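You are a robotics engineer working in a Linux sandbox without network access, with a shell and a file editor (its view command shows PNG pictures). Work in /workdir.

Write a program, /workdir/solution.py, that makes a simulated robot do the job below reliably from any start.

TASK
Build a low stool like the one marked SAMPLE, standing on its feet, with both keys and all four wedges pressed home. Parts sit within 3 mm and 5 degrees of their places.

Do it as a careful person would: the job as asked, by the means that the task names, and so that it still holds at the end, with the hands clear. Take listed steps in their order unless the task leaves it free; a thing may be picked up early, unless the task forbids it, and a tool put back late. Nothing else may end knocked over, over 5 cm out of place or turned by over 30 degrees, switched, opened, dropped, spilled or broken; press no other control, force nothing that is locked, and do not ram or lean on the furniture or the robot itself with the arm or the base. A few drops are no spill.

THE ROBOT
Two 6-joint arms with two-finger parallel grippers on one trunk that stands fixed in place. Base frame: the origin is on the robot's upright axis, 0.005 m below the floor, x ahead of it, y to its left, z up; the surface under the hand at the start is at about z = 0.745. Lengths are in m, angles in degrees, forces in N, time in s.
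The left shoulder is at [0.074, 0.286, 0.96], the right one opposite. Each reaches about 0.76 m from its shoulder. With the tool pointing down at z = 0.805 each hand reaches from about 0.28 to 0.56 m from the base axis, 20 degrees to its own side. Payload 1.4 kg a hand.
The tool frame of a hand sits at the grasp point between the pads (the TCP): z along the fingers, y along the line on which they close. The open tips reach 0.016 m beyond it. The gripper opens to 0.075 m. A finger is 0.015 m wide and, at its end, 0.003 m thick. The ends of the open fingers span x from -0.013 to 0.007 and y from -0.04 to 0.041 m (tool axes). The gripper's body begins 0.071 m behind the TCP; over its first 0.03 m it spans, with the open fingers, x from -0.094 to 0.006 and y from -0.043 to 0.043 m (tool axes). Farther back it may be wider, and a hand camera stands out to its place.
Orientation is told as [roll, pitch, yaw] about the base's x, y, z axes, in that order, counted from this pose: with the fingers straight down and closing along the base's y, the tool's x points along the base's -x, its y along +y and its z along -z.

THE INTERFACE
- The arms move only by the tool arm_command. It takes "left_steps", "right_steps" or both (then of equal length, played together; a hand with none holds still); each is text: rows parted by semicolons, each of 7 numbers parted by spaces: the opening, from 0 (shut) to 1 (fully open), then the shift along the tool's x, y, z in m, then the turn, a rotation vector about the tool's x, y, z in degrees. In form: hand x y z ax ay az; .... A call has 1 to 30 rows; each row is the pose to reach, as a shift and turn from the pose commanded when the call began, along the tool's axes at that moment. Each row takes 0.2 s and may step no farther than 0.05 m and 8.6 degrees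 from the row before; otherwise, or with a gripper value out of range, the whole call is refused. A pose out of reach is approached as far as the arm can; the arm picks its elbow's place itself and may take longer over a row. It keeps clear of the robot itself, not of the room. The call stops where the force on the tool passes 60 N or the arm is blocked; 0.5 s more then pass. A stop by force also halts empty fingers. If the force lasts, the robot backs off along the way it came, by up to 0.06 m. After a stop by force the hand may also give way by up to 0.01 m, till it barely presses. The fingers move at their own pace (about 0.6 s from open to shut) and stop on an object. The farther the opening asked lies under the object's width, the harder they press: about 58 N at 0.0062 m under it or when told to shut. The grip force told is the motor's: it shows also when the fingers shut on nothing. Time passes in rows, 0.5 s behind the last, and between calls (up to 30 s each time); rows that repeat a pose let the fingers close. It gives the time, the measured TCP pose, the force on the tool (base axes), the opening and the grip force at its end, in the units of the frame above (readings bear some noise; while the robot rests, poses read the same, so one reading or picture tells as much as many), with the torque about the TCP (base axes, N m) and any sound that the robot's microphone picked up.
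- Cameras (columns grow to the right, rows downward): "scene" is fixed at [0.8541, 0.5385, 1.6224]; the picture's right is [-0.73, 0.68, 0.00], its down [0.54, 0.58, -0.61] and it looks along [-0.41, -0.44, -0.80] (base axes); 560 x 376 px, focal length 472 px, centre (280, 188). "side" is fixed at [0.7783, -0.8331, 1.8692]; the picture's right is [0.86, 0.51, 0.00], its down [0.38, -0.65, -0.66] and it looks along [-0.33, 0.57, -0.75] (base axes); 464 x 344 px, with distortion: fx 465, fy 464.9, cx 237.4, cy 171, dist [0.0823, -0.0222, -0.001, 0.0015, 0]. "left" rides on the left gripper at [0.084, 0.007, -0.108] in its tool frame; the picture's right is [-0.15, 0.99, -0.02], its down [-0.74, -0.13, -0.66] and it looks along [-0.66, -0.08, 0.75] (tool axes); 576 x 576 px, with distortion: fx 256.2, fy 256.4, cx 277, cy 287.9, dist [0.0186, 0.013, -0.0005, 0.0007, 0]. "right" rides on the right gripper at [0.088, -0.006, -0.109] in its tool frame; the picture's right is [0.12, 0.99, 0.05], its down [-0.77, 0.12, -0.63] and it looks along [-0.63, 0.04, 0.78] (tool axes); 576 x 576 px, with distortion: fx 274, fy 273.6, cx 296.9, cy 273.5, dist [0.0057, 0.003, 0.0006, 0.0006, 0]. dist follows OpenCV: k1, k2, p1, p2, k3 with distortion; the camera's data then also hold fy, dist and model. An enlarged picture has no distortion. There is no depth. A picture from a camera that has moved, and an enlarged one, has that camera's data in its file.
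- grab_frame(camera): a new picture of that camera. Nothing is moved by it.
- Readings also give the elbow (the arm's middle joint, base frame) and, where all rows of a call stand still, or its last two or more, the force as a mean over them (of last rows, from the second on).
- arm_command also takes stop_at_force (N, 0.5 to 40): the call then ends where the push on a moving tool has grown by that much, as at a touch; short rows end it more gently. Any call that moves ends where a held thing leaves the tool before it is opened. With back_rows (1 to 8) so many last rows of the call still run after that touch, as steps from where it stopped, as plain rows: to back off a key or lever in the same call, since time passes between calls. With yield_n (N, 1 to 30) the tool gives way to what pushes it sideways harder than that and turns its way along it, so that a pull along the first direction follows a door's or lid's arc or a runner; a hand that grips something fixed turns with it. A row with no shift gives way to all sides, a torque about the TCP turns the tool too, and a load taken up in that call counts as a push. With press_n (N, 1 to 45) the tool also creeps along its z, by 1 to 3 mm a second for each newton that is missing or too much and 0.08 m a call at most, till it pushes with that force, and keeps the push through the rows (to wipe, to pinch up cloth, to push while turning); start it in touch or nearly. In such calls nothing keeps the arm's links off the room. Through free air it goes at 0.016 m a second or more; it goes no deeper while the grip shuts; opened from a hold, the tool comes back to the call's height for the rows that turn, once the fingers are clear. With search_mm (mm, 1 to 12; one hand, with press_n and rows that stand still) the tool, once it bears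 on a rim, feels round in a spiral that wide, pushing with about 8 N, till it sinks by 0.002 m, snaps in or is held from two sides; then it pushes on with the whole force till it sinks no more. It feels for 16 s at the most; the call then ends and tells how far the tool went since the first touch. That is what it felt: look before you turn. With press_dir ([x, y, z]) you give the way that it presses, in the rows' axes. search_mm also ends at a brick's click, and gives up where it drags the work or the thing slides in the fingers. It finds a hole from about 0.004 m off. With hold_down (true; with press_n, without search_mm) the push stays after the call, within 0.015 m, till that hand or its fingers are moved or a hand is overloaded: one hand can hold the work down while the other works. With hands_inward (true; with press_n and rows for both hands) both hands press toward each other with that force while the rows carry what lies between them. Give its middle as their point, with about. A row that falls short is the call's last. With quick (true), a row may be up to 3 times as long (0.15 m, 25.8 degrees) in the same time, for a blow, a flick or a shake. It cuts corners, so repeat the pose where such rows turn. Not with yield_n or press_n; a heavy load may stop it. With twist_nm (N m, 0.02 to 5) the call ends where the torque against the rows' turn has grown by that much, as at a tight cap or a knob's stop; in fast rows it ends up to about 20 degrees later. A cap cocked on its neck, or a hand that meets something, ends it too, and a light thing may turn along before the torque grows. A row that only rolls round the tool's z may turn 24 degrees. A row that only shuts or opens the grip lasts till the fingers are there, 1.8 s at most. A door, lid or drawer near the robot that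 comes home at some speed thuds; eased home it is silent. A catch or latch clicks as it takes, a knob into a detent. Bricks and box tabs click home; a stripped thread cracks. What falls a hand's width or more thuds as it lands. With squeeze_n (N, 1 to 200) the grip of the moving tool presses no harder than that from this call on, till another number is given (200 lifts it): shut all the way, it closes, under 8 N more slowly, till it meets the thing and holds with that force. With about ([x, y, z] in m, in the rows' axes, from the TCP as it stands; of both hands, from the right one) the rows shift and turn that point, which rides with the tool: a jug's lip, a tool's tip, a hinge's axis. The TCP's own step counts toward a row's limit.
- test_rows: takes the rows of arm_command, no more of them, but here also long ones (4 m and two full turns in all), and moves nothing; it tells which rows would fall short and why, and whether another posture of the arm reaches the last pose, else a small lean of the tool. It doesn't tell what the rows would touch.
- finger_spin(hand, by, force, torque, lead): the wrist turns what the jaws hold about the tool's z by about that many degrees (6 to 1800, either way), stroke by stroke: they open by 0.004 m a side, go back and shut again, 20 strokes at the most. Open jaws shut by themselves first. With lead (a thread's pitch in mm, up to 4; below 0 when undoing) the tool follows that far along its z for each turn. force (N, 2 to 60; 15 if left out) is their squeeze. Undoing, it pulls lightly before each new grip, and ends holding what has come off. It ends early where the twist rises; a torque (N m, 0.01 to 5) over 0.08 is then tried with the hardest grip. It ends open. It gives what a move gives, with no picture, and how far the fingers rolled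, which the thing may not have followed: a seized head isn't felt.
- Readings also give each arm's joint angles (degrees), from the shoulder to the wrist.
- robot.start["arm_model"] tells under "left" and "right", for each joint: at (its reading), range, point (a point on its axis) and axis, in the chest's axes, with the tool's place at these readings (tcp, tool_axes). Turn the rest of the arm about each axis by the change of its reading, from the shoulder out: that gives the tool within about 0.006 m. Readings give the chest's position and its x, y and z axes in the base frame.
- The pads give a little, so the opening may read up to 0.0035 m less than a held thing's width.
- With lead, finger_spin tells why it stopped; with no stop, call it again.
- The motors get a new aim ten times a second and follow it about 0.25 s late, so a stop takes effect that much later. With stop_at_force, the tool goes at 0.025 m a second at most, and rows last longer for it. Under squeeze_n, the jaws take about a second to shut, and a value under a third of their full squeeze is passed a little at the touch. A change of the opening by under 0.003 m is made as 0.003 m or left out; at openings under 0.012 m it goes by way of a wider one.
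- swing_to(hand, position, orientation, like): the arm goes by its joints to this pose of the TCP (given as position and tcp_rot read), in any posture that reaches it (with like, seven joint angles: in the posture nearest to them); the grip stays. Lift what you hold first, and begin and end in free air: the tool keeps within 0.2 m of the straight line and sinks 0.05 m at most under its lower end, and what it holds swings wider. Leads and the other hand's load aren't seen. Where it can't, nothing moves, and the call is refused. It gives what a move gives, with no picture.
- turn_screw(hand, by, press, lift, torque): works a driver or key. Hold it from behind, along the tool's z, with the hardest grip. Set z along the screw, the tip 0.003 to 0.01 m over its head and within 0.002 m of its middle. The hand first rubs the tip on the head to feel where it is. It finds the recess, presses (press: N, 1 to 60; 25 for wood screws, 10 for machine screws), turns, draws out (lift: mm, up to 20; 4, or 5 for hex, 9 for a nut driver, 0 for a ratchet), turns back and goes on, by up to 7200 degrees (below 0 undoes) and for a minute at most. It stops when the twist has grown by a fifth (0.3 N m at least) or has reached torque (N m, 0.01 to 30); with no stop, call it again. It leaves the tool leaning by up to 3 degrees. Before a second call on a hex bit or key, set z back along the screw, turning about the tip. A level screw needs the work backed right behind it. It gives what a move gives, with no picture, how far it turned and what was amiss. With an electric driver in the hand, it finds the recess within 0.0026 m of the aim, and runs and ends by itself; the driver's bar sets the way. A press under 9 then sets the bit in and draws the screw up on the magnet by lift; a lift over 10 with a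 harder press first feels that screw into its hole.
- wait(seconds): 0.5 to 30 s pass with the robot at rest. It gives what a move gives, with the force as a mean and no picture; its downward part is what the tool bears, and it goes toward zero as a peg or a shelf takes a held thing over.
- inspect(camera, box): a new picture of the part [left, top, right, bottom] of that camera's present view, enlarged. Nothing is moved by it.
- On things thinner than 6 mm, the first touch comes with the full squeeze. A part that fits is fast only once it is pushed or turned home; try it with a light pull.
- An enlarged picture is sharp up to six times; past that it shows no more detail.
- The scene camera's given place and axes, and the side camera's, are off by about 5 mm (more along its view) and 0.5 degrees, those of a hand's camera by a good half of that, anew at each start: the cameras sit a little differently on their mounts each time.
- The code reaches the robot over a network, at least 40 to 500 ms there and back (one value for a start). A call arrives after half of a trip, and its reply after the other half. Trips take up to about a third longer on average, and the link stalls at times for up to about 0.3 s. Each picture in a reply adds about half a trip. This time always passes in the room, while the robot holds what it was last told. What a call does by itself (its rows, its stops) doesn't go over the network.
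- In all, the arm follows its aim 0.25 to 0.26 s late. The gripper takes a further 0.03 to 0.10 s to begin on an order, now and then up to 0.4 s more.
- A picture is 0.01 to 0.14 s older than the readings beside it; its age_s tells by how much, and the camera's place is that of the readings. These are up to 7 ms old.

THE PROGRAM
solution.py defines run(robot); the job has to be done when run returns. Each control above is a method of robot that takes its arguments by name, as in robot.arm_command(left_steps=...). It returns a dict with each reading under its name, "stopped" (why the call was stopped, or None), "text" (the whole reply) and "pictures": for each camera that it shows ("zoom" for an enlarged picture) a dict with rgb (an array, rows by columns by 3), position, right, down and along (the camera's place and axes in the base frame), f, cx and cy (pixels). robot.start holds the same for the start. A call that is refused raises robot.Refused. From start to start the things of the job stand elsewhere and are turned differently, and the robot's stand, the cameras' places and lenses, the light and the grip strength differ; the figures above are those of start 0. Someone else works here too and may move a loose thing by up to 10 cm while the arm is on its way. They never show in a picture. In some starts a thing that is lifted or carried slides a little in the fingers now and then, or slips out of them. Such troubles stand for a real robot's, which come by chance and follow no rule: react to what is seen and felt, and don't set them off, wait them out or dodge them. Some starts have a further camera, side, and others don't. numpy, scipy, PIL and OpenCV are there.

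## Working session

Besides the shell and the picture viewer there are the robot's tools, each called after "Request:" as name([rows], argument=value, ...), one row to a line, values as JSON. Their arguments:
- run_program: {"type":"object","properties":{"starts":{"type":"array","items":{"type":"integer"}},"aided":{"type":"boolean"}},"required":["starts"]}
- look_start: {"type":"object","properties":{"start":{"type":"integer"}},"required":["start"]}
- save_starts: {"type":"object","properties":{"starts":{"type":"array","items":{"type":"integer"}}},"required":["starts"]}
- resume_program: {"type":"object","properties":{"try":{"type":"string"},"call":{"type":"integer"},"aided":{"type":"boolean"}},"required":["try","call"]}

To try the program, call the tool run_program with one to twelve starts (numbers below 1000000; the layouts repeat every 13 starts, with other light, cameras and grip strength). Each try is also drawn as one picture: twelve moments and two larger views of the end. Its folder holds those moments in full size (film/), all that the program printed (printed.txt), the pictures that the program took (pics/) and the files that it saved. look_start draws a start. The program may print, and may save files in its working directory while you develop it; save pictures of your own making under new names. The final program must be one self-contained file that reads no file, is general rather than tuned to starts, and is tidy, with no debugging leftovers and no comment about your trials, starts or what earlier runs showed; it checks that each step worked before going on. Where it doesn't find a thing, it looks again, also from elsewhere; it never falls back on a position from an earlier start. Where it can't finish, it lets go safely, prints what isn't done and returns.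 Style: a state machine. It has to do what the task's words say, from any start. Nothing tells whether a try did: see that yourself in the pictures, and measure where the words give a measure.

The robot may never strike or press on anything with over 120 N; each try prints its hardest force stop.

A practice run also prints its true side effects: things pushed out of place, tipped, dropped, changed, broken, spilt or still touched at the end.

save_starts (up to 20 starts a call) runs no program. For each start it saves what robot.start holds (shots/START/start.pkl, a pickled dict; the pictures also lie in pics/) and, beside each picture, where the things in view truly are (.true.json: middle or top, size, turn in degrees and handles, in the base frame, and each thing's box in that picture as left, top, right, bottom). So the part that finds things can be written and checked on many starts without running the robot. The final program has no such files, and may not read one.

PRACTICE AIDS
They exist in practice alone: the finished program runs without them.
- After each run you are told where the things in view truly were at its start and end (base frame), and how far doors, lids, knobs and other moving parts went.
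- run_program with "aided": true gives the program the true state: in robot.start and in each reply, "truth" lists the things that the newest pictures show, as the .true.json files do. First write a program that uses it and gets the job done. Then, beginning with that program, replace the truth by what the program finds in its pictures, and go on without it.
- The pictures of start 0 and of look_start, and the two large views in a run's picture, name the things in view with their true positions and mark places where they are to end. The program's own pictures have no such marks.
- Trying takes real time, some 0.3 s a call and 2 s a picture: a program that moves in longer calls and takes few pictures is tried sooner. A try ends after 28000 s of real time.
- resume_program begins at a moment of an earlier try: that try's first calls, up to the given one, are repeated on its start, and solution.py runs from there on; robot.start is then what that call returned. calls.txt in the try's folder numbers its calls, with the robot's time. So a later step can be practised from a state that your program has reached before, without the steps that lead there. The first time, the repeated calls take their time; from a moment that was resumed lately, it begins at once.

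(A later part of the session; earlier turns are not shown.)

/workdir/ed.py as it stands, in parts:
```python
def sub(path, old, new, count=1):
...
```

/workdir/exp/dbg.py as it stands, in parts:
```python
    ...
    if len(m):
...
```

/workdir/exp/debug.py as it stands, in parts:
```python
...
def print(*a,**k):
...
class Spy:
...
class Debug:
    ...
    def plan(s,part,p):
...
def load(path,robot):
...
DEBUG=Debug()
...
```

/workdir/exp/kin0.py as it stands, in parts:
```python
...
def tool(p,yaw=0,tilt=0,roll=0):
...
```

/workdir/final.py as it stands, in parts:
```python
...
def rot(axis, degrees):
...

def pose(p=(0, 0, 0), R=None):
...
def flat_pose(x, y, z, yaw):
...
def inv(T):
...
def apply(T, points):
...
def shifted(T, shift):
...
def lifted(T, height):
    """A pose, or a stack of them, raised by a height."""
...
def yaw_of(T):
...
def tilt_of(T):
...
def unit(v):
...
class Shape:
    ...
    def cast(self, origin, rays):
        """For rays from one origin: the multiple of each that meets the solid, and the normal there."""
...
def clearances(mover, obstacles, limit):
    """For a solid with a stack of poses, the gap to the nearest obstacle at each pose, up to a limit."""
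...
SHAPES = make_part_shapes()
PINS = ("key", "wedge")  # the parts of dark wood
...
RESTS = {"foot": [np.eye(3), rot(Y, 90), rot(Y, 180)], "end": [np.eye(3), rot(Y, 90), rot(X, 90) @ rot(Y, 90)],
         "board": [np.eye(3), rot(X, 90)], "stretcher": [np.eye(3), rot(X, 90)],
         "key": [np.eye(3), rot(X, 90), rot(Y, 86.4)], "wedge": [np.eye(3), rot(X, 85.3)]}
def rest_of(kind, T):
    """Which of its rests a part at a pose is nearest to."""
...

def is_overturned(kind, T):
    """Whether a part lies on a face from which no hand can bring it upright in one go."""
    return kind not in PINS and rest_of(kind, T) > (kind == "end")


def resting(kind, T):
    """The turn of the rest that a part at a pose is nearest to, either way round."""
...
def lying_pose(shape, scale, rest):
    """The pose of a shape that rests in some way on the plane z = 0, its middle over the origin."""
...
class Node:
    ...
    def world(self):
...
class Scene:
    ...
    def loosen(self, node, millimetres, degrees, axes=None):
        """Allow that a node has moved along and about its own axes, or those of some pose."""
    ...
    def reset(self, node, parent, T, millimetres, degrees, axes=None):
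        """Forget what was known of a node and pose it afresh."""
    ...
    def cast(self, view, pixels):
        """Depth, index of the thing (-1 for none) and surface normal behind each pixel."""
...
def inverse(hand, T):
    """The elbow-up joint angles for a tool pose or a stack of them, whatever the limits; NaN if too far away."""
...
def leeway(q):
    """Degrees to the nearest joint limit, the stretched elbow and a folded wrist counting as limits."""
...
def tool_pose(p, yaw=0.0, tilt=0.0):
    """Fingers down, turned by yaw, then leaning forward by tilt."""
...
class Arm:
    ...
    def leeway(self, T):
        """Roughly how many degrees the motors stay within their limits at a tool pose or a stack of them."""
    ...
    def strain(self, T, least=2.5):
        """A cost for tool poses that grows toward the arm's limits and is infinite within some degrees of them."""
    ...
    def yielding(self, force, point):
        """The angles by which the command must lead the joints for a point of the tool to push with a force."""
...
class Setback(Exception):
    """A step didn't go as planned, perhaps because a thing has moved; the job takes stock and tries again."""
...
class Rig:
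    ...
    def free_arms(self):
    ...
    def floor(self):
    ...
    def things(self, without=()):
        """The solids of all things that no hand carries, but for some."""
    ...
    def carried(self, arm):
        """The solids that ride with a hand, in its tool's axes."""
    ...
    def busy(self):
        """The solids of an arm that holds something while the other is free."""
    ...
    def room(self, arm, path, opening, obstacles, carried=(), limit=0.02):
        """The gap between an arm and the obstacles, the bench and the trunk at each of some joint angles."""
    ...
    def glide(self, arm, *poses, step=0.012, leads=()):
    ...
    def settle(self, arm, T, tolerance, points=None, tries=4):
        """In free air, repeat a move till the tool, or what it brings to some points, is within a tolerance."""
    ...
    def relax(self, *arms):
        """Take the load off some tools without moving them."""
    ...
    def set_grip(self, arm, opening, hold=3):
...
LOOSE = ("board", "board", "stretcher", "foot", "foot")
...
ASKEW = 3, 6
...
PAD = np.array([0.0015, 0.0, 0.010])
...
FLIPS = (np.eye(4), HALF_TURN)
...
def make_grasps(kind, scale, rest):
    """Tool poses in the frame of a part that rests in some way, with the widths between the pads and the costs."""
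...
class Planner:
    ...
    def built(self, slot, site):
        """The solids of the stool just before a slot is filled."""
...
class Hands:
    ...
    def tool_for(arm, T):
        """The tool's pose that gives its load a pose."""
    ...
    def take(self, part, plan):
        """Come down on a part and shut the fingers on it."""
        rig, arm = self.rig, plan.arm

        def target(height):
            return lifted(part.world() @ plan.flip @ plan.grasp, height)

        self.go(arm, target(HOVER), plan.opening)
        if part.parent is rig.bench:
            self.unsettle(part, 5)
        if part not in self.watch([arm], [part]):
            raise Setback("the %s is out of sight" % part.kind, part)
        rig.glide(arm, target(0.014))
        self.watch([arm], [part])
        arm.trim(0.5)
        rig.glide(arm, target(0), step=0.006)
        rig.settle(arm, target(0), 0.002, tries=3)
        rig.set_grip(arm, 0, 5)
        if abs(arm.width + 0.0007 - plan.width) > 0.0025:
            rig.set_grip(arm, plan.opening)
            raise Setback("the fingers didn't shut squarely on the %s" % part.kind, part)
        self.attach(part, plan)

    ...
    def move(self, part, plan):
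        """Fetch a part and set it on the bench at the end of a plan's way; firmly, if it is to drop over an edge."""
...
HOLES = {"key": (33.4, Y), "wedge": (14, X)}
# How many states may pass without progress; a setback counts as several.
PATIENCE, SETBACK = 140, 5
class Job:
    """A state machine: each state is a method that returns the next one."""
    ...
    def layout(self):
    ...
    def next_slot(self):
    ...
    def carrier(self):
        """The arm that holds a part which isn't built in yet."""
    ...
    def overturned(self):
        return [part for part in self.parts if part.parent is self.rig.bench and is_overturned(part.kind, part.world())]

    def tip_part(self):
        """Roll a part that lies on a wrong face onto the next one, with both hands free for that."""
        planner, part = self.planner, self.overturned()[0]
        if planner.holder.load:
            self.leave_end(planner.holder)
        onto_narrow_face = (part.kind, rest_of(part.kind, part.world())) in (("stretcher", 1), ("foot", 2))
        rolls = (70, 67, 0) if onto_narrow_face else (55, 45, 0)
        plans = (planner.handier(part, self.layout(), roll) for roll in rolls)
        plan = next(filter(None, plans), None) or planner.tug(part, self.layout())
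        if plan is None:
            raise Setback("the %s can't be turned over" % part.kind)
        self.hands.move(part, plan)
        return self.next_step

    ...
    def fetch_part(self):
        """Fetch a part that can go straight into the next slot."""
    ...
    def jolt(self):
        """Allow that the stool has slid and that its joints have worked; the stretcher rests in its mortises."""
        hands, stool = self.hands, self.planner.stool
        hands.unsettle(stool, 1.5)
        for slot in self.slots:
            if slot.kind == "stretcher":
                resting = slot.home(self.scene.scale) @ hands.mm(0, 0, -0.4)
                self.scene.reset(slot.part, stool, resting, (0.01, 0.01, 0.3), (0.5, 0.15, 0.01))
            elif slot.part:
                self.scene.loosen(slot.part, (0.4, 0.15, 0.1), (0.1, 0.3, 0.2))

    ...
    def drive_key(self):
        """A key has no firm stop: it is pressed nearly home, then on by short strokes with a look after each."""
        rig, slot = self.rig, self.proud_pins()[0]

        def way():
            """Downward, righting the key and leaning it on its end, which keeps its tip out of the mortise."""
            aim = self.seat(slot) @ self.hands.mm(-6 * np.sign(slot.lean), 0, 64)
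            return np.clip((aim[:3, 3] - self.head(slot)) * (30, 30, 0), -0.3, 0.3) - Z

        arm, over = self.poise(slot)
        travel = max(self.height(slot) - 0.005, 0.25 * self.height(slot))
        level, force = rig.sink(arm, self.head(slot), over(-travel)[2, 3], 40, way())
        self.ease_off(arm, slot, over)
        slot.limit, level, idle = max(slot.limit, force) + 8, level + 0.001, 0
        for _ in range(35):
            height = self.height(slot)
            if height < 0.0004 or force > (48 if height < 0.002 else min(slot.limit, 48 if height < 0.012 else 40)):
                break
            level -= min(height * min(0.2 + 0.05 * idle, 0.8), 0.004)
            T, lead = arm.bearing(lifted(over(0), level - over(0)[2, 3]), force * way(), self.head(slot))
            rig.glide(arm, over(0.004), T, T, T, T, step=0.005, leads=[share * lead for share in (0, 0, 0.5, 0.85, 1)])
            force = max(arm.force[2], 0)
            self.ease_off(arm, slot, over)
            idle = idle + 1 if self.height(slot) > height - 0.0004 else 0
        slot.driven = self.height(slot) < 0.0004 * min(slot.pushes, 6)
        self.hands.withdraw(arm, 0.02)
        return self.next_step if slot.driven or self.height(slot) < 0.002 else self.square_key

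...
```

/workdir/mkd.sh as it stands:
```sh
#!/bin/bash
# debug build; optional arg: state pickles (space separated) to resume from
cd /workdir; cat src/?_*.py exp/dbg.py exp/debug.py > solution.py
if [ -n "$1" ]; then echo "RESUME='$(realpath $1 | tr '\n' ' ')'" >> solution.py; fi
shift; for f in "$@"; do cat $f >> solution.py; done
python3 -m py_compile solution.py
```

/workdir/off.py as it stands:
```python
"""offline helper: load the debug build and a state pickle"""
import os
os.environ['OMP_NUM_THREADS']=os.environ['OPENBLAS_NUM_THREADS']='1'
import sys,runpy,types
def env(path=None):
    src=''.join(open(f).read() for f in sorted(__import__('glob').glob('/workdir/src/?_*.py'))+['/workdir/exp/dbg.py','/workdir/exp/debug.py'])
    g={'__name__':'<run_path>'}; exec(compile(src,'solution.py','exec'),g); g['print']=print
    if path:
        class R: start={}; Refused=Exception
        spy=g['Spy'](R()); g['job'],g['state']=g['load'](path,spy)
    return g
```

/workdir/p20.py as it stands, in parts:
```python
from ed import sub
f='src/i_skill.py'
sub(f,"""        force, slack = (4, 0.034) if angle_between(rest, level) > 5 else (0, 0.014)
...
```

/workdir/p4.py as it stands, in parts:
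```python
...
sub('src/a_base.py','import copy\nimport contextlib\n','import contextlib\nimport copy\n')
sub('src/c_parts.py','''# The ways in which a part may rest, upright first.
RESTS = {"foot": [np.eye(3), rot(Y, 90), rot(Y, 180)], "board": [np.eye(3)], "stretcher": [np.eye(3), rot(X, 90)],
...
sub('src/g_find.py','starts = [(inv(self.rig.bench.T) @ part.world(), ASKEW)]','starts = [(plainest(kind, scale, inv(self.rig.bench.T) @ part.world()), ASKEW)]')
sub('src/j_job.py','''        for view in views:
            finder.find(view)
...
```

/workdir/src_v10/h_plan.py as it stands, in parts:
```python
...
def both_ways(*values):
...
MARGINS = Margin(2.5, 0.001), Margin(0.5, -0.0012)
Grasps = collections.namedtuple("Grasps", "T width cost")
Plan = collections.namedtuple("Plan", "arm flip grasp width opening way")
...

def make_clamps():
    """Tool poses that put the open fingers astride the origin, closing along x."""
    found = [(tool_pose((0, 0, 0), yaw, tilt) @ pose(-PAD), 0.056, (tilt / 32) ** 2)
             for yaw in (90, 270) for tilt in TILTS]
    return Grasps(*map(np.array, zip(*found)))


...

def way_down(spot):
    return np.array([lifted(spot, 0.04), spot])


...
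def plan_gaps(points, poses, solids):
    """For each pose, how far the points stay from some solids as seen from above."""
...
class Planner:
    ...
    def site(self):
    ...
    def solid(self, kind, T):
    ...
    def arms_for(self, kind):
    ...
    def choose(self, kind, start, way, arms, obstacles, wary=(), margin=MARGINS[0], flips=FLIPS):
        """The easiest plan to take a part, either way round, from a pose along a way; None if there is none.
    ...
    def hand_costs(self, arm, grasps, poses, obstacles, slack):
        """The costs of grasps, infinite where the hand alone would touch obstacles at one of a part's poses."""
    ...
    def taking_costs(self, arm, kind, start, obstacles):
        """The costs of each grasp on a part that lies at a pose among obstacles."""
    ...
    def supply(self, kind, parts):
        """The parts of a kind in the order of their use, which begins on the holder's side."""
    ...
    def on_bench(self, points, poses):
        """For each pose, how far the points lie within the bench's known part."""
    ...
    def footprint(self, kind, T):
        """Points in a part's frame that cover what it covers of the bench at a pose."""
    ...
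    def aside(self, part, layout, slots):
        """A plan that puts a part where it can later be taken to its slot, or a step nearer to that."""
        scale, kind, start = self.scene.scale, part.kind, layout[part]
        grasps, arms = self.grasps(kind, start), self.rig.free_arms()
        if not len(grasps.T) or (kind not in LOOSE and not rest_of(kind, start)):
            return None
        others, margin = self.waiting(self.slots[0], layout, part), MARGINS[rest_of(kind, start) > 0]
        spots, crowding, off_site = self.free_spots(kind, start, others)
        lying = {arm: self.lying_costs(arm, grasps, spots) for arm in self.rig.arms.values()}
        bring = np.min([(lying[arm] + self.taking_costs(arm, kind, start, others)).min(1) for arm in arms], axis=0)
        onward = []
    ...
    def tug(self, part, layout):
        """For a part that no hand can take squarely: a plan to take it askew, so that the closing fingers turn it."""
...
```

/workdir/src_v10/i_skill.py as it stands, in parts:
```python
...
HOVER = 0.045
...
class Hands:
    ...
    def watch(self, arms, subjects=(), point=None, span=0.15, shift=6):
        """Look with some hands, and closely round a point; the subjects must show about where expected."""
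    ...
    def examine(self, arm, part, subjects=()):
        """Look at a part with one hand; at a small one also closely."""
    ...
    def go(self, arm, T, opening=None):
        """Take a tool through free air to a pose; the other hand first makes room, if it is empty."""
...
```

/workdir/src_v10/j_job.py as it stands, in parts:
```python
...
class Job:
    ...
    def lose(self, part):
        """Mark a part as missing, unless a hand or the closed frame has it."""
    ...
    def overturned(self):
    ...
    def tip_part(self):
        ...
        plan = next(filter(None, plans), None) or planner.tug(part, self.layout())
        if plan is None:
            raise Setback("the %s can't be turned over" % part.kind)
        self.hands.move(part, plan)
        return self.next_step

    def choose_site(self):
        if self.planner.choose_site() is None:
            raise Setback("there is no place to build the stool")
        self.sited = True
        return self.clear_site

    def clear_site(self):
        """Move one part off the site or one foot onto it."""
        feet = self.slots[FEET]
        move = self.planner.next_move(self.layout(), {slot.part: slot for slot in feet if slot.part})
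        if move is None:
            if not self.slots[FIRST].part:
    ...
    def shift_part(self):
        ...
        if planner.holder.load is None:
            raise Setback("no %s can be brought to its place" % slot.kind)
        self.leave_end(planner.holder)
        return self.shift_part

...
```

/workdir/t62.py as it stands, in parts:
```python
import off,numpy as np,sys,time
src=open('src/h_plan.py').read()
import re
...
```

```bash
cd /workdir && cat > p21.py <<'EOF'
from ed import sub
f='src/h_plan.py'
sub(f,'''def make_clamps():
''','''def make_touches():
    """Tool poses that put the lowest point of the shut fingertips on the origin, leaning in any way."""
    found = []
    for yaw, tilt, roll in itertools.product(range(0, 360, 20), range(-30, 46, 15), both_ways(0, 18, 36, 50)):
        T = tool_pose((0, 0, 0), yaw, tilt) @ pose(R=rot(X, roll))
        tip = (0.0015, 0, 0.016) - np.sign(T[2, :3].round(2)) * (0.0055, 0.0022, 0)
        found.append((T @ pose(-tip), 0.0, (tilt ** 2 + roll ** 2) / 45 ** 2))
    return Grasps(*map(np.array, zip(*found)))


def make_clamps():
''')
s=open(f).read().rstrip('\n')+'''

    def crown(self, kind, T):
        """A point on top of a part at a pose, near its middle but well off its holes."""
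        shape, scale = SHAPES[kind], self.scene.scale
        eye, reach = apply(T, shape.middle * scale) + Z, min(shape.radius / 10, 0.007)
        for offset in sorted(itertools.product(both_ways(0, 0.025, 0.05), repeat=2), key=np.linalg.norm):
            rays = (*offset, -1) + reach * np.array([0 * X, X, -X, Y, -Y])
            depths = shape.cast(apply(inv(T), eye) / scale, rays @ T[:3, :3] / scale)[0]
            if depths.max() < depths.min() + 0.01:
                return eye + depths[0] * rays[0]
        raise Setback("the %s offers no face to the fingertips" % kind)

    def drag(self, part):
        """For a part that no hand can take at all: a plan to draw it into the open under the shut fingertips."""
        rig, kind, start = self.rig, part.kind, part.world()
        others, outline, arms = rig.things([part]), self.footprint(kind, start), rig.free_arms()
        touches, options = make_touches(), []
        grasps = touches._replace(T=inv(start) @ pose(self.crown(kind, start)) @ touches.T)
        for heading in range(0, 360, 20):
            spots = np.array([shifted(start, rot(Z, heading) @ X * pull) for pull in np.arange(0, 0.16, 0.01)])
            gaps = np.minimum(clearances(self.solid(kind, spots), others, 0.003), self.on_bench(outline, spots))
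            spots = spots[np.minimum.accumulate(gaps) > gaps[0] - 0.002]
            costs = 0.1 / np.clip(plan_gaps(outline, spots, others), 0.005, 0.05) + 0.08 * np.arange(len(spots))
            way = spots[:costs.argmin() + 1]
            if len(way) > 1:
                taking = min(self.taking_costs(arm, kind, way[-1], others).min(initial=12) for arm in arms)
                for arm in arms:
                    own = costs.min() + taking + grasps.cost + arm.strain(way[[0, -1], None] @ grasps.T).max(0)
                    options += [(cost, arm, T, way) for cost, T in zip(own, grasps.T) if np.isfinite(cost)]
        for _, arm, T, way in sorted(options, key=lambda option: option[0]):
            stages = way[:1], np.concatenate([way, lifted(way, 0.012), lifted(way[-1:], 0.045)])
            if all(rig.room(arm, inverse(arm.hand, poses @ T), 0, others, limit=0.003).min() > 0.002 for poses in stages):
                return Plan(arm, np.eye(4), T, 0.0, 0.0, way)
        return None
'''
open(f,'w').write(s)
f='src/i_skill.py'
s=open(f).read().rstrip('\n')+'''

    def drag(self, part, plan):
        """Bear on a part with the shut fingertips and draw it along a plan's way, over which they come in."""
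        rig, arm, pull = self.rig, plan.arm, (plan.way[-1] - plan.way[0])[:3, 3]

        def target(height, share=0):
            return pose((part.world() @ plan.grasp)[:3, 3] + height * Z + share * pull, (plan.way[0] @ plan.grasp)[:3, :3])

        if DEBUG: DEBUG.plan(part, plan)
        self.go(arm, target(HOVER, 1), 0.0)
        self.watch([arm], [part])
        rig.glide(arm, target(0.012, 1), target(0.012))
        self.examine(arm, part)
        rig.settle(arm, target(0.005), 0.0015)
        leads = [arm.yielding(force, apply(target(0), 0.016 * Z)) for force in (-5 * Z, 2 * unit(pull) - 5 * Z)]
        rig.glide(arm, target(0), target(0, 1), step=0.004, leads=leads)
        if DEBUG: print('!!  dragged',pull*1000,arm.force,(arm.tool.T-target(0,1))[:3,3]*1000)
        rig.relax(arm)
        rig.glide(arm, target(HOVER, 1))
        self.scene.reset(part, rig.bench, inv(rig.bench.T) @ shifted(part.world(), pull), *ASKEW)
'''
open(f,'w').write(s)
EOF
PYTHONPATH=$PYTHONPATH:. python3 p21.py; tail -c 300 src_v10/h_plan.py | od -c | tail -3; head -c 60 src/i_skill.py | od -c | head -2
cat > t80.py <<'EOF'
import off,sys,time,numpy as np
g=off.env(sys.argv[1]); globals().update({k:v for k,v in g.items() if not k.startswith('__')})
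pl=job.planner; sc=job.scene; rig=job.rig
slot=job.next_slot(); part=job.supply(slot)[0]; print(slot.kind, pl.site[:3,3], yaw_of(pl.site))
rnd=np.random.default_rng(int(sys.argv[2])); n=0
import collections; C=collections.Counter()
while n<int(sys.argv[3]):
    x,y,yaw=rnd.uniform((-.19,-.12,0),(.19,.12,360))
    T=pl.site@flat_pose(x,y,0,yaw)@lying_pose(SHAPES[part.kind],sc.scale,RESTS[part.kind][1])
    if clearances(pl.solid(part.kind,T[None]),rig.things([part]),0.003)[0]<0 or pl.on_bench(pl.footprint(part.kind,T),T[None])[0]<0: continue
    n+=1; sc.reset(part,rig.bench,inv(rig.bench.T)@T,1,1)
    t=time.time()
    a=any(pl.choose(slot.kind,T,job.way(slot),pl.arms_for(slot.kind),rig.things([part]),rig.busy(),m) for m in MARGINS) and 'direct' or pl.aside(part,job.layout(),[slot]) and 'aside' or pl.tug(part,job.layout()) and 'tug'
    t1=time.time()
    if a: C[a]+=1; continue
    p=pl.drag(part); C['drag' if p else 'none']+=1
    if p:
        E=p.way[-1]; print('%4.0f %4.0f'%(1000*x,1000*y),'->',(inv(pl.site)@E)[:2,3]*1000,p.arm.hand,'lean %.0f'%(180-tilt_of(E@p.grasp)),'take %.1f'%min(pl.taking_costs(a,part.kind,E,rig.things([part])).min() for a in rig.free_arms()),'%.1f %.1fs'%(t1-t,time.time()-t1))
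    else: print('%4.0f %4.0f'%(1000*x,1000*y),'NONE','%.1f %.1fs'%(t1-t,time.time()-t1))
print(C)
EOF
python3 t80.py runs/059_start55/state_765.pkl 0 30
```

```text
0000420   (   s   p   o   t   )   )  \n                                
0000440   r   e   t   u   r   n       N   o   n   e  \n
0000454
0000000  \n  \n   #       -   -   -   -   -   -   -   -   -   -   -   -
0000020   -   -   -   -   -   -   -   -   -   -   -   -   -   -   -   -
wedge [0.4 0.  0.7] -89.94794958096853
  52  -55 NONE 1.4 9.7s
  41   55 NONE 1.1 9.1s
 165   76 -> [165.2 243. ] right lean 35 take 0.8 0.6 0.8s
  44  -28 NONE 1.4 10.9s
 183   45 -> [113.2 134.1] right lean 23 take 0.5 0.7 0.8s
  -5   93 -> [-146.1  135.4] left lean 30 take 0.3 1.1 0.8s
  36  -39 NONE 1.5 7.4s
 -36  -72 NONE 21.0 2.0s
  31  -48 NONE 1.4 13.4s
-150   31 -> [-191.5   55.2] left lean 15 take 0.1 0.8 0.7s
 -23  109 -> [-22.6 111.9] left lean 15 take inf 0.7 0.8s
 -28   29 NONE 1.1 7.7s
  -1    7 NONE 1.4 10.7s
 -32   56 NONE 1.2 10.8s
 162  112 -> [123.3 232.9] right lean 30 take 0.9 0.5 0.6s
 138  115 -> [142.9 252.1] right lean 30 take 1.0 0.7 0.4s
  15  -14 NONE 1.3 4.1s
  24  -58 NONE 1.1 15.4s
 -33   76 -> [-133.3  129.4] left lean 52 take 0.5 1.1 4.0s
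Counter({'none': 11, 'drag': 8, 'aside': 5, 'direct': 4, 'tug': 2})
```

```bash
cd /workdir && cat > p22.py <<'EOF'
from ed import sub
f='src/h_plan.py'
s=open(f).read()
i=s.index('    def drag(self, part):')
s=s[:i]+'''    def drag(self, part):
        """For a part that no hand can take at all: a plan to draw it into the open under the shut fingertips."""
        rig, kind, start = self.rig, part.kind, part.world()
        others, outline, arms = rig.things([part]), self.footprint(kind, start), rig.free_arms()
        touches, options = make_touches(), []
        tools = inv(start) @ pose(self.crown(kind, start)) @ touches.T
        for heading, count in itertools.product(range(0, 360, 15), (4, 7, 11, 16)):
            way = np.array([shifted(start, 0.01 * step * rot(Z, heading) @ X) for step in range(count)])
            gaps, inside = clearances(self.solid(kind, way), others, 0.003), self.on_bench(outline, way)[-1]
            before, after = np.minimum(plan_gaps(outline, way[[0, -1]], others), 0.05)
            if gaps.min() > gaps[0] - 0.002 and inside > 0.01:
                taking = min(self.taking_costs(arm, kind, way[-1], others).min(initial=np.inf) for arm in arms)
                for arm in arms if np.isfinite(taking) or after > before + 0.005 else ():
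                    costs = (min(taking, 12) + 0.1 / (after + 0.005) + 0.08 * count + touches.cost
                             + arm.strain(way[[0, -1], None] @ tools).max(0))
                    options += [(cost, arm, T, way) for cost, T in zip(costs, tools) if np.isfinite(cost)]
        for _, arm, T, way in sorted(options, key=lambda option: option[0]):
            paths = (inverse(arm.hand, poses @ T) for poses in (way[:1], way, lifted(way, 0.012), way_down(way[-1])))
            if all(rig.room(arm, path, 0.0, others, limit=0.003).min() > 0.002 for path in paths):
                return Plan(arm, np.eye(4), T, 0.0, 0.0, way)
        return None
'''
open(f,'w').write(s)
sub(f,'''        touches, options = make_touches(), []
        tools = inv(start) @ pose(self.crown(kind, start)) @ touches.T
''','''        touches, crown, options = make_touches(), pose(self.crown(kind, start)), []
        touching = {arm: self.hand_costs(arm, touches, crown[None], others, 0.0) for arm in arms}
        tools = inv(start) @ crown @ touches.T
''')
sub(f,"0.08 * count + touches.cost","0.08 * count + touching[arm]")
sub(f,"for poses in (way[:1], way, lifted(way, 0.012), way_down(way[-1])))","for poses in (way_down(way[-1]), way, lifted(way, 0.012)))")
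sub(f,'''        if not len(grasps.T) or (kind not in LOOSE and not rest_of(kind, start)):
''','''        if not len(grasps.T) or is_racked(kind, start):
''')
sub(f,'''def way_down(spot):
''','''def is_racked(kind, T):
    """Whether a part at a pose stands as it does only in its rack."""
    return kind not in LOOSE and not rest_of(kind, T)


def way_down(spot):
''')
f='src/j_job.py'
sub(f,'''        if plan is None:
            raise Setback("the %s can't be turned over" % part.kind)
        self.hands.move(part, plan)
        return self.next_step
''','''        if plan is None:
            return self.drag_part
        self.hands.move(part, plan)
        return self.next_step

    def drag_part(self):
        """Draw a part that no hand can take into the open."""
        parts = self.overturned() or self.supply(self.next_slot())
        for part in parts:
            plan = None if is_racked(part.kind, part.world()) else self.planner.drag(part)
            if plan:
                self.hands.drag(part, plan)
                self.lose(part)
                return self.next_step
        raise Setback("no %s can be brought to its place" % parts[0].kind)
''')
sub(f,'''            raise Setback("no %s can be brought to its place" % slot.kind)
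''','''            return self.drag_part
''')
EOF
PYTHONPATH=$PYTHONPATH:. python3 p22.py; python3 t80.py runs/059_start55/state_765.pkl 0 30
```

```text
wedge [0.4 0.  0.7] -89.94794958096853
  52  -55 NONE 1.3 4.5s
  41   55 NONE 1.0 5.0s
 165   76 -> [126.3 238. ] right lean 35 take 0.9 0.6 3.1s
  44  -28 NONE 1.4 5.4s
 183   45 -> [121.8 164.4] right lean 23 take 0.7 0.7 2.2s
  -5   93 -> [-143.3  148.2] left lean 23 take 0.3 1.1 5.6s
  36  -39 NONE 1.5 5.2s
 -36  -72 NONE 20.0 4.1s
  31  -48 NONE 1.4 5.2s
-150   31 -> [-202.3   46.5] left lean 15 take 0.1 0.7 3.8s
 -23  109 -> [-167.5  130.8] left lean 15 take 0.4 0.7 4.9s
 -28   29 NONE 1.1 6.2s
  -1    7 NONE 1.3 6.3s
 -32   56 NONE 1.2 5.1s
 162  112 -> [139.6 150.7] right lean 15 take 0.3 0.5 2.7s
 138  115 -> [142.9 232.1] right lean 30 take 0.9 0.6 3.3s
  15  -14 NONE 1.3 5.8s
  24  -58 NONE 1.1 5.9s
 -33   76 -> [-91.4 135.1] left lean 52 take 0.8 1.0 5.3s
Counter({'none': 11, 'drag': 8, 'aside': 5, 'direct': 4, 'tug': 2})
```

```bash
cd /workdir && cat > exp/dropat.py <<'EOF'


_next3=Job.next_step; PH=[]
def next_step(self):
    if not PH:
        PH.append(1); arm=self.carrier(); rig=self.rig
        for z in np.arange(0.02,0.2,0.01):
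            T=pose(apply(self.planner.site,(*DROP,z)),arm.load.world()[:3,:3]); tool=self.hands.tool_for(arm,T)
            if arm.leeway(tool)>1 and rig.room(arm,[inverse(arm.hand,tool)],arm.gripped+0.004,rig.things(),rig.carried(arm))[0]>0.002: break
        print('!! drop from %.0f'%(1000*z)); self.hands.go(arm,tool)
        rig.set_grip(arm,arm.gripped+0.004,4); rig.set_grip(arm,0,4); raise Setback('injected')
    st=_next3(self)
    if st.__name__=='fetch_part' and len(PH)==1: PH.append(2); return self.drag_part
    if st.__name__=='start_pin': print('!! in hand again [%d]'%self.rig.robot.n); return None
    return st
Job.next_step=next_step
EOF
echo "DROP=(0.145,0.02)" > exp/arg.py; ./mkd.sh runs/059_start55/state_779.pkl exp/dropat.py exp/arg.py
```

```text
(no output)
```

Request:
resume_program(try="059_start55", call=779, aided=true)

```text
start 55: the program ran to its end; ended at 1159 s after 99 calls; force stops 0; side effects: st wedge3 is still touched; picture: runs/085_start55/film.png
truly, at the start (base frame, m): stool stretcher middle [0.446, 0.048, 0.755], turned -151.0 degrees; stool end middle [0.485, -0.203, 0.808], turned -94.0 degrees; stool foot middle [0.546, 0.198, 0.745], turned -137.0 degrees; seat board middle [0.441, 0.336, 0.743], turned -4.0 degrees; tusk key middle [0.352, -0.224, 0.768], turned -94.0 degrees; stool end middle [0.48, -0.279, 0.808], turned -94.0 degrees; stool foot middle [0.512, 0.515, 0.745], turned 66.0 degrees; seat board middle [0.441, 0.434, 0.743], turned 174.0 degrees; tusk key middle [0.349, -0.281, 0.768], turned -94.0 degrees; tenon wedge middle [0.303, -0.175, 0.759], turned -94.0 degrees; tenon wedge middle [0.3, -0.221, 0.759], turned -94.0 degrees; tenon wedge middle [0.297, -0.267, 0.759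], turned -94.0 degrees; tenon wedge middle [0.294, -0.313, 0.759], turned -94.0 degrees
truly, at the end (base frame, m): stool stretcher middle [0.351, 0.002, 0.808], turned -90.0 degrees; stool end middle [0.351, 0.093, 0.81], turned -90.0 degrees; stool foot middle [0.351, -0.088, 0.745], turned -90.0 degrees; seat board middle [0.318, 0.002, 0.87], turned -90.0 degrees; stool end middle [0.35, -0.088, 0.81], turned -90.0 degrees; stool foot middle [0.35, 0.094, 0.745], turned 90.0 degrees; seat board middle [0.383, 0.003, 0.87], turned 90.0 degrees; tusk key middle [0.351, -0.105, 0.821], turned -90.0 degrees; tenon wedge middle [0.318, 0.093, 0.883], turned -90.0 degrees; tenon wedge middle [0.383, 0.093, 0.883], turned -90.0 degrees; tenon wedge middle [0.416, -0.351, 0.781], turned -2.0 degrees
!! drop from 130
!! [782] injected ['next_step'] ['wedge']
!! lost wedge [787]
!! found wedge moved 160 turned 114 up [ 0.8 99.8  6.6] low 0 [828]
!!  dragged [ 50.  -86.6   0. ] [-1.4  5.   9. ] [-13.5  13.8  -0.4]
!! lost wedge [842]
!! found wedge moved 25 turned 4 up [-0.  99.7  8.2] low 0 [864]
!! in hand again [878]
```

```bash
cd /workdir && cat > t81.py <<'EOF'
import off,sys,time,numpy as np
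g=off.env('runs/059_start55/state_765.pkl'); globals().update({k:v for k,v in g.items() if not k.startswith('__')})
pl=job.planner; sc=job.scene; rig=job.rig
slot=job.next_slot(); part=job.supply(slot)[0]
for yaw in (-59,31,121,211):
    T=flat_pose(0.371,-0.125,rig.floor(),yaw)@lying_pose(SHAPES[part.kind],sc.scale,RESTS[part.kind][1])
    sc.reset(part,rig.bench,inv(rig.bench.T)@T,1,1); p=pl.drag(part)
    print(yaw,clearances(pl.solid(part.kind,T[None]),rig.things([part]),0.01)*1000,p and (p.arm.hand,(p.way[-1]-p.way[0])[:2,3]*1000,180-tilt_of(T@p.grasp)))
EOF
python3 t81.py; for r in 52 53; do s=$(grep -B2 "PLAN wedge" runs/059_start$r/log.txt | grep "STATE fetch" | sed -n 2p | awk '{print $4-2}'); python3 t80.py runs/059_start$r/state_$s.pkl 1 24 | grep "NONE\|Counter"; s=$(grep -B2 "PLAN key" runs/059_start$r/log.txt | grep "STATE fetch" | sed -n 1p | awk '{print $4-2}'); python3 t80.py runs/059_start$r/state_$s.pkl 1 24 | grep "NONE\|Counter"; done
```

```text
-59 [0.5] ('right', array([100.,   0.]), 35.99999999999966)
31 [-1.2] ('right', array([150.,   0.]), 35.99999999999969)
121 [0.5] ('right', array([100.,   0.]), 35.99999999999966)
211 [-2.2] ('right', array([150.,   0.]), 35.999999999999716)
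   6  -92 NONE 1.5 4.2s
  35  -58 NONE 1.4 5.9s
   4    3 NONE 1.5 7.7s
 -30   40 NONE 1.3 6.5s
 -51  -12 NONE 1.7 6.2s
Counter({'drag': 12, 'none': 5, 'direct': 3, 'aside': 3, 'tug': 1})
   4    3 NONE 1.0 4.8s
Counter({'drag': 21, 'tug': 2, 'none': 1})
   4    3 NONE 1.4 7.9s
 -30   40 NONE 1.0 6.6s
  33   82 NONE 0.9 7.0s
Counter({'drag': 11, 'tug': 5, 'aside': 3, 'none': 3, 'direct': 2})
Counter({'drag': 21, 'tug': 3})
```

```bash
cd /workdir && cat > t82.py <<'EOF'
import off,sys,time,numpy as np
g=off.env(sys.argv[1]); globals().update({k:v for k,v in g.items() if not k.startswith('__')})
pl=job.planner; sc=job.scene; rig=job.rig
slot=job.next_slot(); part=job.supply(slot)[0]; print(slot.kind, pl.site[:3,3]*1000, yaw_of(pl.site))
rnd=np.random.default_rng(int(sys.argv[2])); n=0
while n<int(sys.argv[3]):
    x,y,yaw=rnd.uniform((-.22,-.15,0),(.3,.15,360)); rest=rnd.integers(1,len(RESTS[part.kind]))
    T=pl.site@flat_pose(x,y,0,yaw)@lying_pose(SHAPES[part.kind],sc.scale,RESTS[part.kind][rest])
    if clearances(pl.solid(part.kind,T[None]),rig.things([part]),0.003)[0]<0 or pl.on_bench(pl.footprint(part.kind,T),T[None])[0]<0: continue
    n+=1; out='%4.0f %4.0f rest %d:'%(1000*x,1000*y,rest)
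    for k in range(6):
        sc.reset(part,rig.bench,inv(rig.bench.T)@T,1,1)
        if any(pl.choose(slot.kind,T,job.way(slot),pl.arms_for(slot.kind),rig.things([part]),rig.busy(),m) for m in MARGINS): out+=' direct'; break
        out+=' (%.0f)'%min(pl.taking_costs(a,part.kind,T,rig.things([part])).min(initial=np.inf) for a in rig.free_arms())
        for name,f in (('aside',lambda:pl.aside(part,job.layout(),[slot])),('tug',lambda:pl.tug(part,job.layout())),('drag',lambda:pl.drag(part))):
            p=f()
            if p: break
        if not p: out+=' NONE'; break
        out+=' '+name; T=p.way[-1]
    print(out,flush=True)
EOF
s=$(grep -B2 "PLAN key" runs/059_start52/log.txt | grep "STATE fetch" | sed -n 1p | awk '{print $4-2}'); timeout 550 python3 t82.py runs/059_start52/state_$s.pkl 1 10
```

```text
key [366.6 -90.  746.9] -89.86979329433272
  46  135 rest 2: (1) aside direct
  -7   15 rest 2: (inf) drag (inf) drag (0) aside direct
  60  -51 rest 2: (inf) drag (0) aside direct
 157   12 rest 2: (inf) drag (0) aside direct
-136  141 rest 1: (2) drag (1) drag (1) drag (1) drag (1) drag (1) drag
-188   42 rest 1: (1) drag (1) drag (1) drag (1) drag (1) drag (1) drag
  46   76 rest 2: (1) aside direct
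 206   55 rest 2: (0) aside direct
 197  -93 rest 1: (4) drag (2) drag (1) drag (1) drag (1) drag (1) drag
 154  101 rest 1: (1) drag (1) drag (1) drag (1) drag (1) drag (1) drag
```

```bash
cd /workdir && cat > t83.py <<'EOF'
import off,sys,time,numpy as np,re,glob
g=off.env(); globals().update({k:v for k,v in g.items() if not k.startswith('__')})
class R: start={}; Refused=Exception
kind=sys.argv[1]
for run in sys.argv[2:]:
    L=open('runs/%s/log.txt'%run).read()
    for c in re.findall(r'STATE next_step call (\d+).*\n.*\nSTATE fetch_part.*\n PLAN '+kind,L):
        job,_=load('runs/%s/state_%03d.pkl'%(run,int(c)),Spy(R())); pl=job.planner; sc=job.scene; rig=job.rig; slot=job.next_slot()
        out='%s %d'%(run,job.slots.index(slot))
        for rest in range(1,len(RESTS[kind])):
            G=make_grasps(kind,round(sc.scale,3),rest); a=b=c=0
            for arm,flip in itertools.product(rig.arms.values(),FLIPS):
                way=pl.site@slot.way(sc.scale)@flip
                h=np.isfinite(pl.hand_costs(arm,G,way,pl.built(slot,pl.site),0.008)); s=np.isfinite(arm.strain(way[:,None]@G.T).max(0))
                a+=h.sum(); b+=s.sum(); c+=(h&s).sum()
            out+='   rest %d: grasps %d hand %d reach %d both %d'%(rest,len(G.T),a,b,c)
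        print(out)
for rest in range(1,len(RESTS[kind])):
    G=make_grasps(kind,round(sc.scale,3),rest)
    print([(int(180-tilt_of(T)),int(np.sign(-T[2,0])),(apply(T,PAD)*1000).round().tolist()) for T in G.T if tilt_of(T)>100])
EOF
python3 t83.py key 059_start{40,44,51,52,53,54,55,57,58};  python3 t83.py wedge 059_start{40,44,51,52,53,54,55,57,58} | awk '{printf "%s:%s ",$2,$NF} END {print ""}'
```

```text
059_start40 5   rest 1: grasps 20 hand 0 reach 8 both 0   rest 2: grasps 20 hand 23 reach 8 both 2
059_start40 6   rest 1: grasps 20 hand 0 reach 5 both 0   rest 2: grasps 20 hand 23 reach 13 both 6
059_start44 5   rest 1: grasps 20 hand 0 reach 6 both 0   rest 2: grasps 20 hand 24 reach 7 both 3
059_start44 6   rest 1: grasps 20 hand 0 reach 3 both 0   rest 2: grasps 20 hand 24 reach 14 both 6
059_start51 5   rest 1: grasps 20 hand 0 reach 7 both 0   rest 2: grasps 20 hand 24 reach 11 both 6
059_start51 6   rest 1: grasps 20 hand 0 reach 7 both 0   rest 2: grasps 20 hand 24 reach 12 both 6
059_start52 5   rest 1: grasps 20 hand 0 reach 6 both 0   rest 2: grasps 20 hand 24 reach 7 both 3
059_start52 6   rest 1: grasps 20 hand 0 reach 4 both 0   rest 2: grasps 20 hand 24 reach 13 both 7
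059_start53 5   rest 1: grasps 20 hand 0 reach 8 both 0   rest 2: grasps 20 hand 24 reach 8 both 2
059_start53 6   rest 1: grasps 20 hand 0 reach 5 both 0   rest 2: grasps 20 hand 24 reach 13 both 6
059_start54 5   rest 1: grasps 20 hand 0 reach 7 both 0   rest 2: grasps 20 hand 24 reach 10 both 5
059_start54 6   rest 1: grasps 20 hand 0 reach 6 both 0   rest 2: grasps 20 hand 24 reach 10 both 5
059_start55 5   rest 1: grasps 20 hand 0 reach 7 both 0   rest 2: grasps 20 hand 24 reach 10 both 5
059_start55 6   rest 1: grasps 20 hand 0 reach 7 both 0   rest 2: grasps 20 hand 24 reach 10 both 5
059_start57 5   rest 1: grasps 20 hand 0 reach 6 both 0   rest 2: grasps 20 hand 24 reach 7 both 3
059_start57 6   rest 1: grasps 20 hand 0 reach 2 both 0   rest 2: grasps 20 hand 24 reach 16 both 7
059_start58 5   rest 1: grasps 20 hand 0 reach 5 both 0   rest 2: grasps 20 hand 24 reach 9 both 5
059_start58 6   rest 1: grasps 20 hand 0 reach 4 both 0   rest 2: grasps 20 hand 24 reach 13 both 6
[(73, -1, [0.0, 5.0, 55.0]), (65, -1, [0.0, 5.0, 55.0]), (57, -1, [0.0, 5.0, 55.0]), (49, -1, [0.0, 6.0, 55.0]), (44, -1, [0.0, 6.0, 55.0]), (59, 1, [0.0, 5.0, 55.0]), (74, 1, [0.0, 5.0, 55.0]), (51, 1, [0.0, 8.0, 55.0])]
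[(56, 1, [-2.0, 0.0, 53.0]), (71, 1, [-2.0, 0.0, 53.0]), (48, 1, [-5.0, 0.0, 53.0]), (78, -1, [-1.0, 0.0, 53.0]), (70, -1, [-2.0, 0.0, 53.0]), (62, -1, [-2.0, 0.0, 53.0]), (54, -1, [-2.0, 0.0, 53.0]), (46, -1, [-3.0, 0.0, 53.0]), (40, -1, [-3.0, 0.0, 53.0])]
9:9 10:9 11:4 12:7 9:9 10:8 11:9 12:5 9:7 10:9 11:7 12:8 9:9 10:9 11:8 12:7 9:9 10:9 11:4 12:7 12:7 9:9 10:9 11:9 12:9 9:11 10:7 11:10 12:7 9:10 10:7 11:4 11:4 12:4 9:10 10:8 11:6 12:7 -1,:28.0])] 
```

```bash
cd /workdir && grep -n "is_overturned\|LOOSE =" src/*.py; sed -n 65,117p src/g_find.py; cat > p23.py <<'EOF'
from ed import sub
f='src/c_parts.py'
sub(f,'''def is_overturned(kind, T):
    """Whether a part lies on a face from which no hand can bring it upright in one go."""
    return kind not in PINS and rest_of(kind, T) > (kind == "end")


''','')
f='src/j_job.py'
sub(f,'''# How many states may pass''','''# The rests from which a part can't be built in, with the degrees by which a hand may roll it toward the next one.
ROLLS = {("foot", 2): (70, 67), ("foot", 1): (55, 45), ("end", 2): (55, 45), ("board", 1): (55, 45),
         ("stretcher", 1): (70, 67), ("key", 1): (90,)}
# How many states may pass''')
sub(f,'''        return [part for part in self.parts if part.parent is self.rig.bench and is_overturned(part.kind, part.world())]
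''','''        loose = [part for part in self.parts if part.parent is self.rig.bench]
        return [part for part in loose if (part.kind, rest_of(part.kind, part.world())) in ROLLS]
''')
sub(f,'''        onto_narrow_face = (part.kind, rest_of(part.kind, part.world())) in (("stretcher", 1), ("foot", 2))
        rolls = (70, 67, 0) if onto_narrow_face else (55, 45, 0)
''','''        rolls = (*ROLLS[part.kind, rest_of(part.kind, part.world())], 0)
''')
sub(f,"is_racked(","is_on_end(")
sub(f,'''        slot.limit, level, idle = max(slot.limit, force) + 8, level + 0.001, 0
''','''        slot.limit, level, idle = max(slot.limit, force) + 8, level + 0.0004 * max(force, 2.5), 0
''')
sub(f,'''            elif slot.part:
                self.scene.loosen(slot.part, (0.4''','''            elif slot.part and not (slot.kind == "key" and slot.driven):
                self.scene.loosen(slot.part, (0.4''')
f='src/h_plan.py'
sub(f,'''def is_racked(kind, T):
    """Whether a part at a pose stands as it does only in its rack."""''','''def is_on_end(kind, T):
    """Whether a part at a pose stands on its tip or stub, as it does in its rack."""''')
sub(f,"or is_racked(kind, start):","or (is_on_end(kind, start) and kind != \"key\"):")
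EOF
PYTHONPATH=$PYTHONPATH:. python3 p23.py; ./mkfinal.sh;  awk 'length>120' final.py; grep -n "^STATE\|PLAN" runs/059_start55/log.txt | grep -A2 "PLAN key" | cut -c1-100
```

```text
src/c_parts.py:53:def is_overturned(kind, T):
src/g_find.py:12:LOOSE = ("board", "board", "stretcher", "foot", "foot")
src/j_job.py:305:        return [part for part in self.parts if part.parent is self.rig.bench and is_overturned(part.kind, part.world())]
    def missing(self):
        return [node for node in (self.sample, self.end_rack, self.key_rack, *self.parts) if node.shape is None]

    def guesses(self, node, view, timber, fallen):
        """First poses for a thing that stands on the bench, or may have fallen over there, as (score, pose)."""
        scale = self.scene.scale
        if node is self.key_rack:
            beside = pose(np.array(KEY_RACK_PLACE) * scale / 1000)
            return [(1.0, self.end_rack.T @ flip @ beside) for flip in (np.eye(4), HALF_TURN) if self.end_rack.shape]
        shape = SHAPES["racked ends" if node is self.end_rack else node.kind]
        rests = [np.eye(3)]
        if fallen:
            rests += [rot(Z, yaw) @ rest for rest in RESTS[node.kind][1:] for yaw in (0, 180)]
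        return [guess for rest in rests for guess in self.sweep(view, timber, make_outline(shape, scale, rest))]

    def trial(self, views, node, T, spread):
        """How well a thing fits some views from a first pose on, and the scene's poses with it."""
        scene = self.scene
        before, cov, parent = scene.snapshot(), scene.cov.copy(), node.parent
        scene.reset(node, self.rig.bench, T, *spread, WORLD)
        self.show(node, True)
        report = scene.fit(views)
        shares, weights = np.array([report.get(member, (0, 0)) for member in scene.family(node)]).T
        after = scene.snapshot()
        self.show(node, False)
        scene.restore(before)
        scene.cov, node.parent = cov, parent
        return shares @ np.sqrt(weights) / (np.sqrt(weights).sum() + 1), after

    def find(self, view, lost=()):
        """Look in a view for the missing things on the bench and pose those found. Lost parts may lie on any face."""
        loose = [part for part in self.parts
                 if part.kind in LOOSE or (part.kind == "end" and part.parent is self.rig.bench)]
        for group in ([self.sample], [self.end_rack], [self.key_rack], loose):
            while self.find_one({node.kind: node for node in group if node.shape is None}.values(), view, lost):
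                pass

    def find_one(self, nodes, view, lost):
        if not nodes:
            return False
        timber = self.timber(view)
        guesses = [(*guess, node) for node in nodes for guess in self.guesses(node, view, timber, node in lost)]
        best = (0.6 if lost else 0.5, None, None)
        for _, T, node in sorted(guesses, key=lambda guess: -guess[0])[:12 if lost else 6]:
            best = max(best, (*self.trial([view], node, T, ON_BENCH), node), key=lambda option: option[0])
            if DEBUG and lost: print('   ',node.kind,round(_,2),T[:2,3]*1000,round(yaw_of(T)),'rest',rest_of(node.kind,T) if node.kind in RESTS else 0,'best',round(best[0],2))
            if best[0] > 0.7 and not lost:
                break
        _, poses, node = best
        if node:
            self.scene.restore(poses)
            self.scene.reset(node, self.rig.bench, node.T, (80, 80, 0.01), (0.01, 0.01, 20), WORLD)
            self.show(node, True)
3334 final.py
            return pose((part.world() @ plan.grasp)[:3, 3] + height * Z + share * pull, (plan.way[0] @ plan.grasp)[:3, :3])
129: PLAN key right at [ 0.   0.  52.5] close y tilt 24 to [350.  109.  814.2] -90
133:STATE next_step call 252 real 489 cpu 87 scale 0.955 floor 735.3
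135:STATE start_pin call 254 real 491 cpu 87 scale 0.955 floor 735.3
--
151: PLAN key left at [0.  3.6 7.3] close x tilt 16 to [350.5 111.7 851.6] -90
188:STATE next_step call 376 real 679 cpu 112 scale 0.955 floor 735.1
190:STATE fetch_part call 378 real 680 cpu 112 scale 0.955 floor 735.1
191: PLAN key right at [ 0.   0.  52.5] close y tilt 0 to [ 349.6 -103.6  814.4] -90
196:STATE next_step call 391 real 695 cpu 114 scale 0.955 floor 735.1
198:STATE start_pin call 393 real 697 cpu 115 scale 0.955 floor 735.1
--
212: PLAN key right at [0.  3.6 7.3] close x tilt 16 to [ 351.1 -106.2  851.6] -90
255:STATE next_step call 535 real 898 cpu 144 scale 0.955 floor 735.1
257:STATE fetch_part call 537 real 899 cpu 145 scale 0.955 floor 735.1
```

```bash
cd /workdir && cat > p24.py <<'EOF'
from ed import sub
f='src/j_job.py'
sub(f,'''        slot.limit, level, idle = max(slot.limit, force) + 8, level + 0.0004 * max(force, 2.5), 0
''','''        slot.limit = max(slot.limit, force) + 8
        # Once eased, a key may slide under much less force than before, so the strokes begin well short of it.
        level, force, idle = level + max(0.0004 * force, 0.001), 0.6 * force, 0
''')
f='src/i_skill.py'
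sub(f,'''        rig, arm, pull = self.rig, plan.arm, (plan.way[-1] - plan.way[0])[:3, 3]
''','''        rig, arm = self.rig, plan.arm
        tool, pull = plan.way[0] @ plan.grasp, (plan.way[-1] - plan.way[0])[:3, 3]
        crown = apply(plan.grasp, 0.016 * Z)
''')
sub(f,'''pose((part.world() @ plan.grasp)[:3, 3] + height * Z + share * pull, (plan.way[0] @ plan.grasp)[:3, :3])''','''shifted(tool, apply(part.world() - plan.way[0], crown) + height * Z + share * pull)''')
sub(f,"apply(target(0), 0.016 * Z))","apply(part.world(), crown))")
f='exp/dropat.py'
sub(f,"arm.load.world()[:3,:3]);","arm.load.world()[:3,:3]@rot(X,TILT));")
sub(f,"and len(PH)==1:","and len(PH)==1 and FORCE:")
sub(f,"    if st.__name__=='start_pin': print('!! in hand again [%d]'%self.rig.robot.n); return None","    if st.__name__==STOP: print('!! in again [%d]'%self.rig.robot.n); return None")
EOF
PYTHONPATH=$PYTHONPATH:. python3 p24.py; ./mkfinal.sh;  awk 'length>120' final.py; echo "DROP=(0.12,0.11); TILT=25; FORCE=0; STOP='lay_board'" > exp/arg.py; ./mkd.sh runs/059_start55/state_391.pkl exp/dropat.py exp/arg.py
```

```text
3338 final.py
```

Request:
resume_program(try="059_start55", call=391, aided=true)

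```text
start 55: the program ran to its end; ended at 1109 s after 479 calls; force stops 0; side effects: st seat0 is still touched; picture: runs/086_start55/film.png
truly, at the start (base frame, m): stool stretcher middle [0.446, 0.048, 0.755], turned -151.0 degrees; stool end middle [0.485, -0.203, 0.808], turned -94.0 degrees; stool foot middle [0.546, 0.198, 0.745], turned -137.0 degrees; seat board middle [0.441, 0.336, 0.743], turned -4.0 degrees; tusk key middle [0.352, -0.224, 0.768], turned -94.0 degrees; stool end middle [0.48, -0.279, 0.808], turned -94.0 degrees; stool foot middle [0.512, 0.515, 0.745], turned 66.0 degrees; seat board middle [0.441, 0.434, 0.743], turned 174.0 degrees; tusk key middle [0.349, -0.281, 0.768], turned -94.0 degrees; tenon wedge middle [0.303, -0.175, 0.759], turned -94.0 degrees; tenon wedge middle [0.3, -0.221, 0.759], turned -94.0 degrees; tenon wedge middle [0.297, -0.267, 0.759], turned -94.0 degrees; tenon wedge middle [0.294, -0.313, 0.759], turned -94.0 degrees
truly, at the end (base frame, m): stool stretcher middle [0.351, 0.002, 0.808], turned -90.0 degrees; stool end middle [0.351, 0.093, 0.81], turned -90.0 degrees; stool foot middle [0.35, -0.089, 0.745], turned -91.0 degrees; seat board middle [0.44, 0.336, 0.787], turned -4.0 degrees; stool end middle [0.35, -0.089, 0.81], turned -91.0 degrees; stool foot middle [0.351, 0.094, 0.745], turned 90.0 degrees; seat board middle [0.441, 0.434, 0.743], turned 174.0 degrees; tusk key middle [0.35, -0.105, 0.82], turned 89.0 degrees; tenon wedge middle [0.303, -0.175, 0.759], turned -94.0 degrees; tenon wedge middle [0.3, -0.221, 0.759], turned -94.0 degrees; tenon wedge middle [0.297, -0.267, 0.759], turned -94.0 degrees; tenon wedge middle [0.294, -0.313, 0.759],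 turned -94.0 degrees; sample stool middle [0.774, 0.16, 0.817], turned -111.0 degrees
!! drop from 70
!! [394] injected ['next_step'] ['key']
!! lost key [399]
!! found key moved 36 turned 114 up [   0. -100.    0.] low 0 [431]
!!  dragged [15. 26.  0.] [-5.3 -2.5  3.8] [-2.2 -0.2 -0.4]
!! lost key [446]
!! found key moved 4 turned 0 up [  0.3 100.    0.1] low 0 [478]
!! [522] the key isn't where it should be ['tip_part', 'move', 'watch'] []
!! lost key [526]
!! [579] the key can't be found ['search'] []
!! found key moved 219 turned 94 up [99.8  0.   6.3] low 0 [635]
!! in again [870]
```

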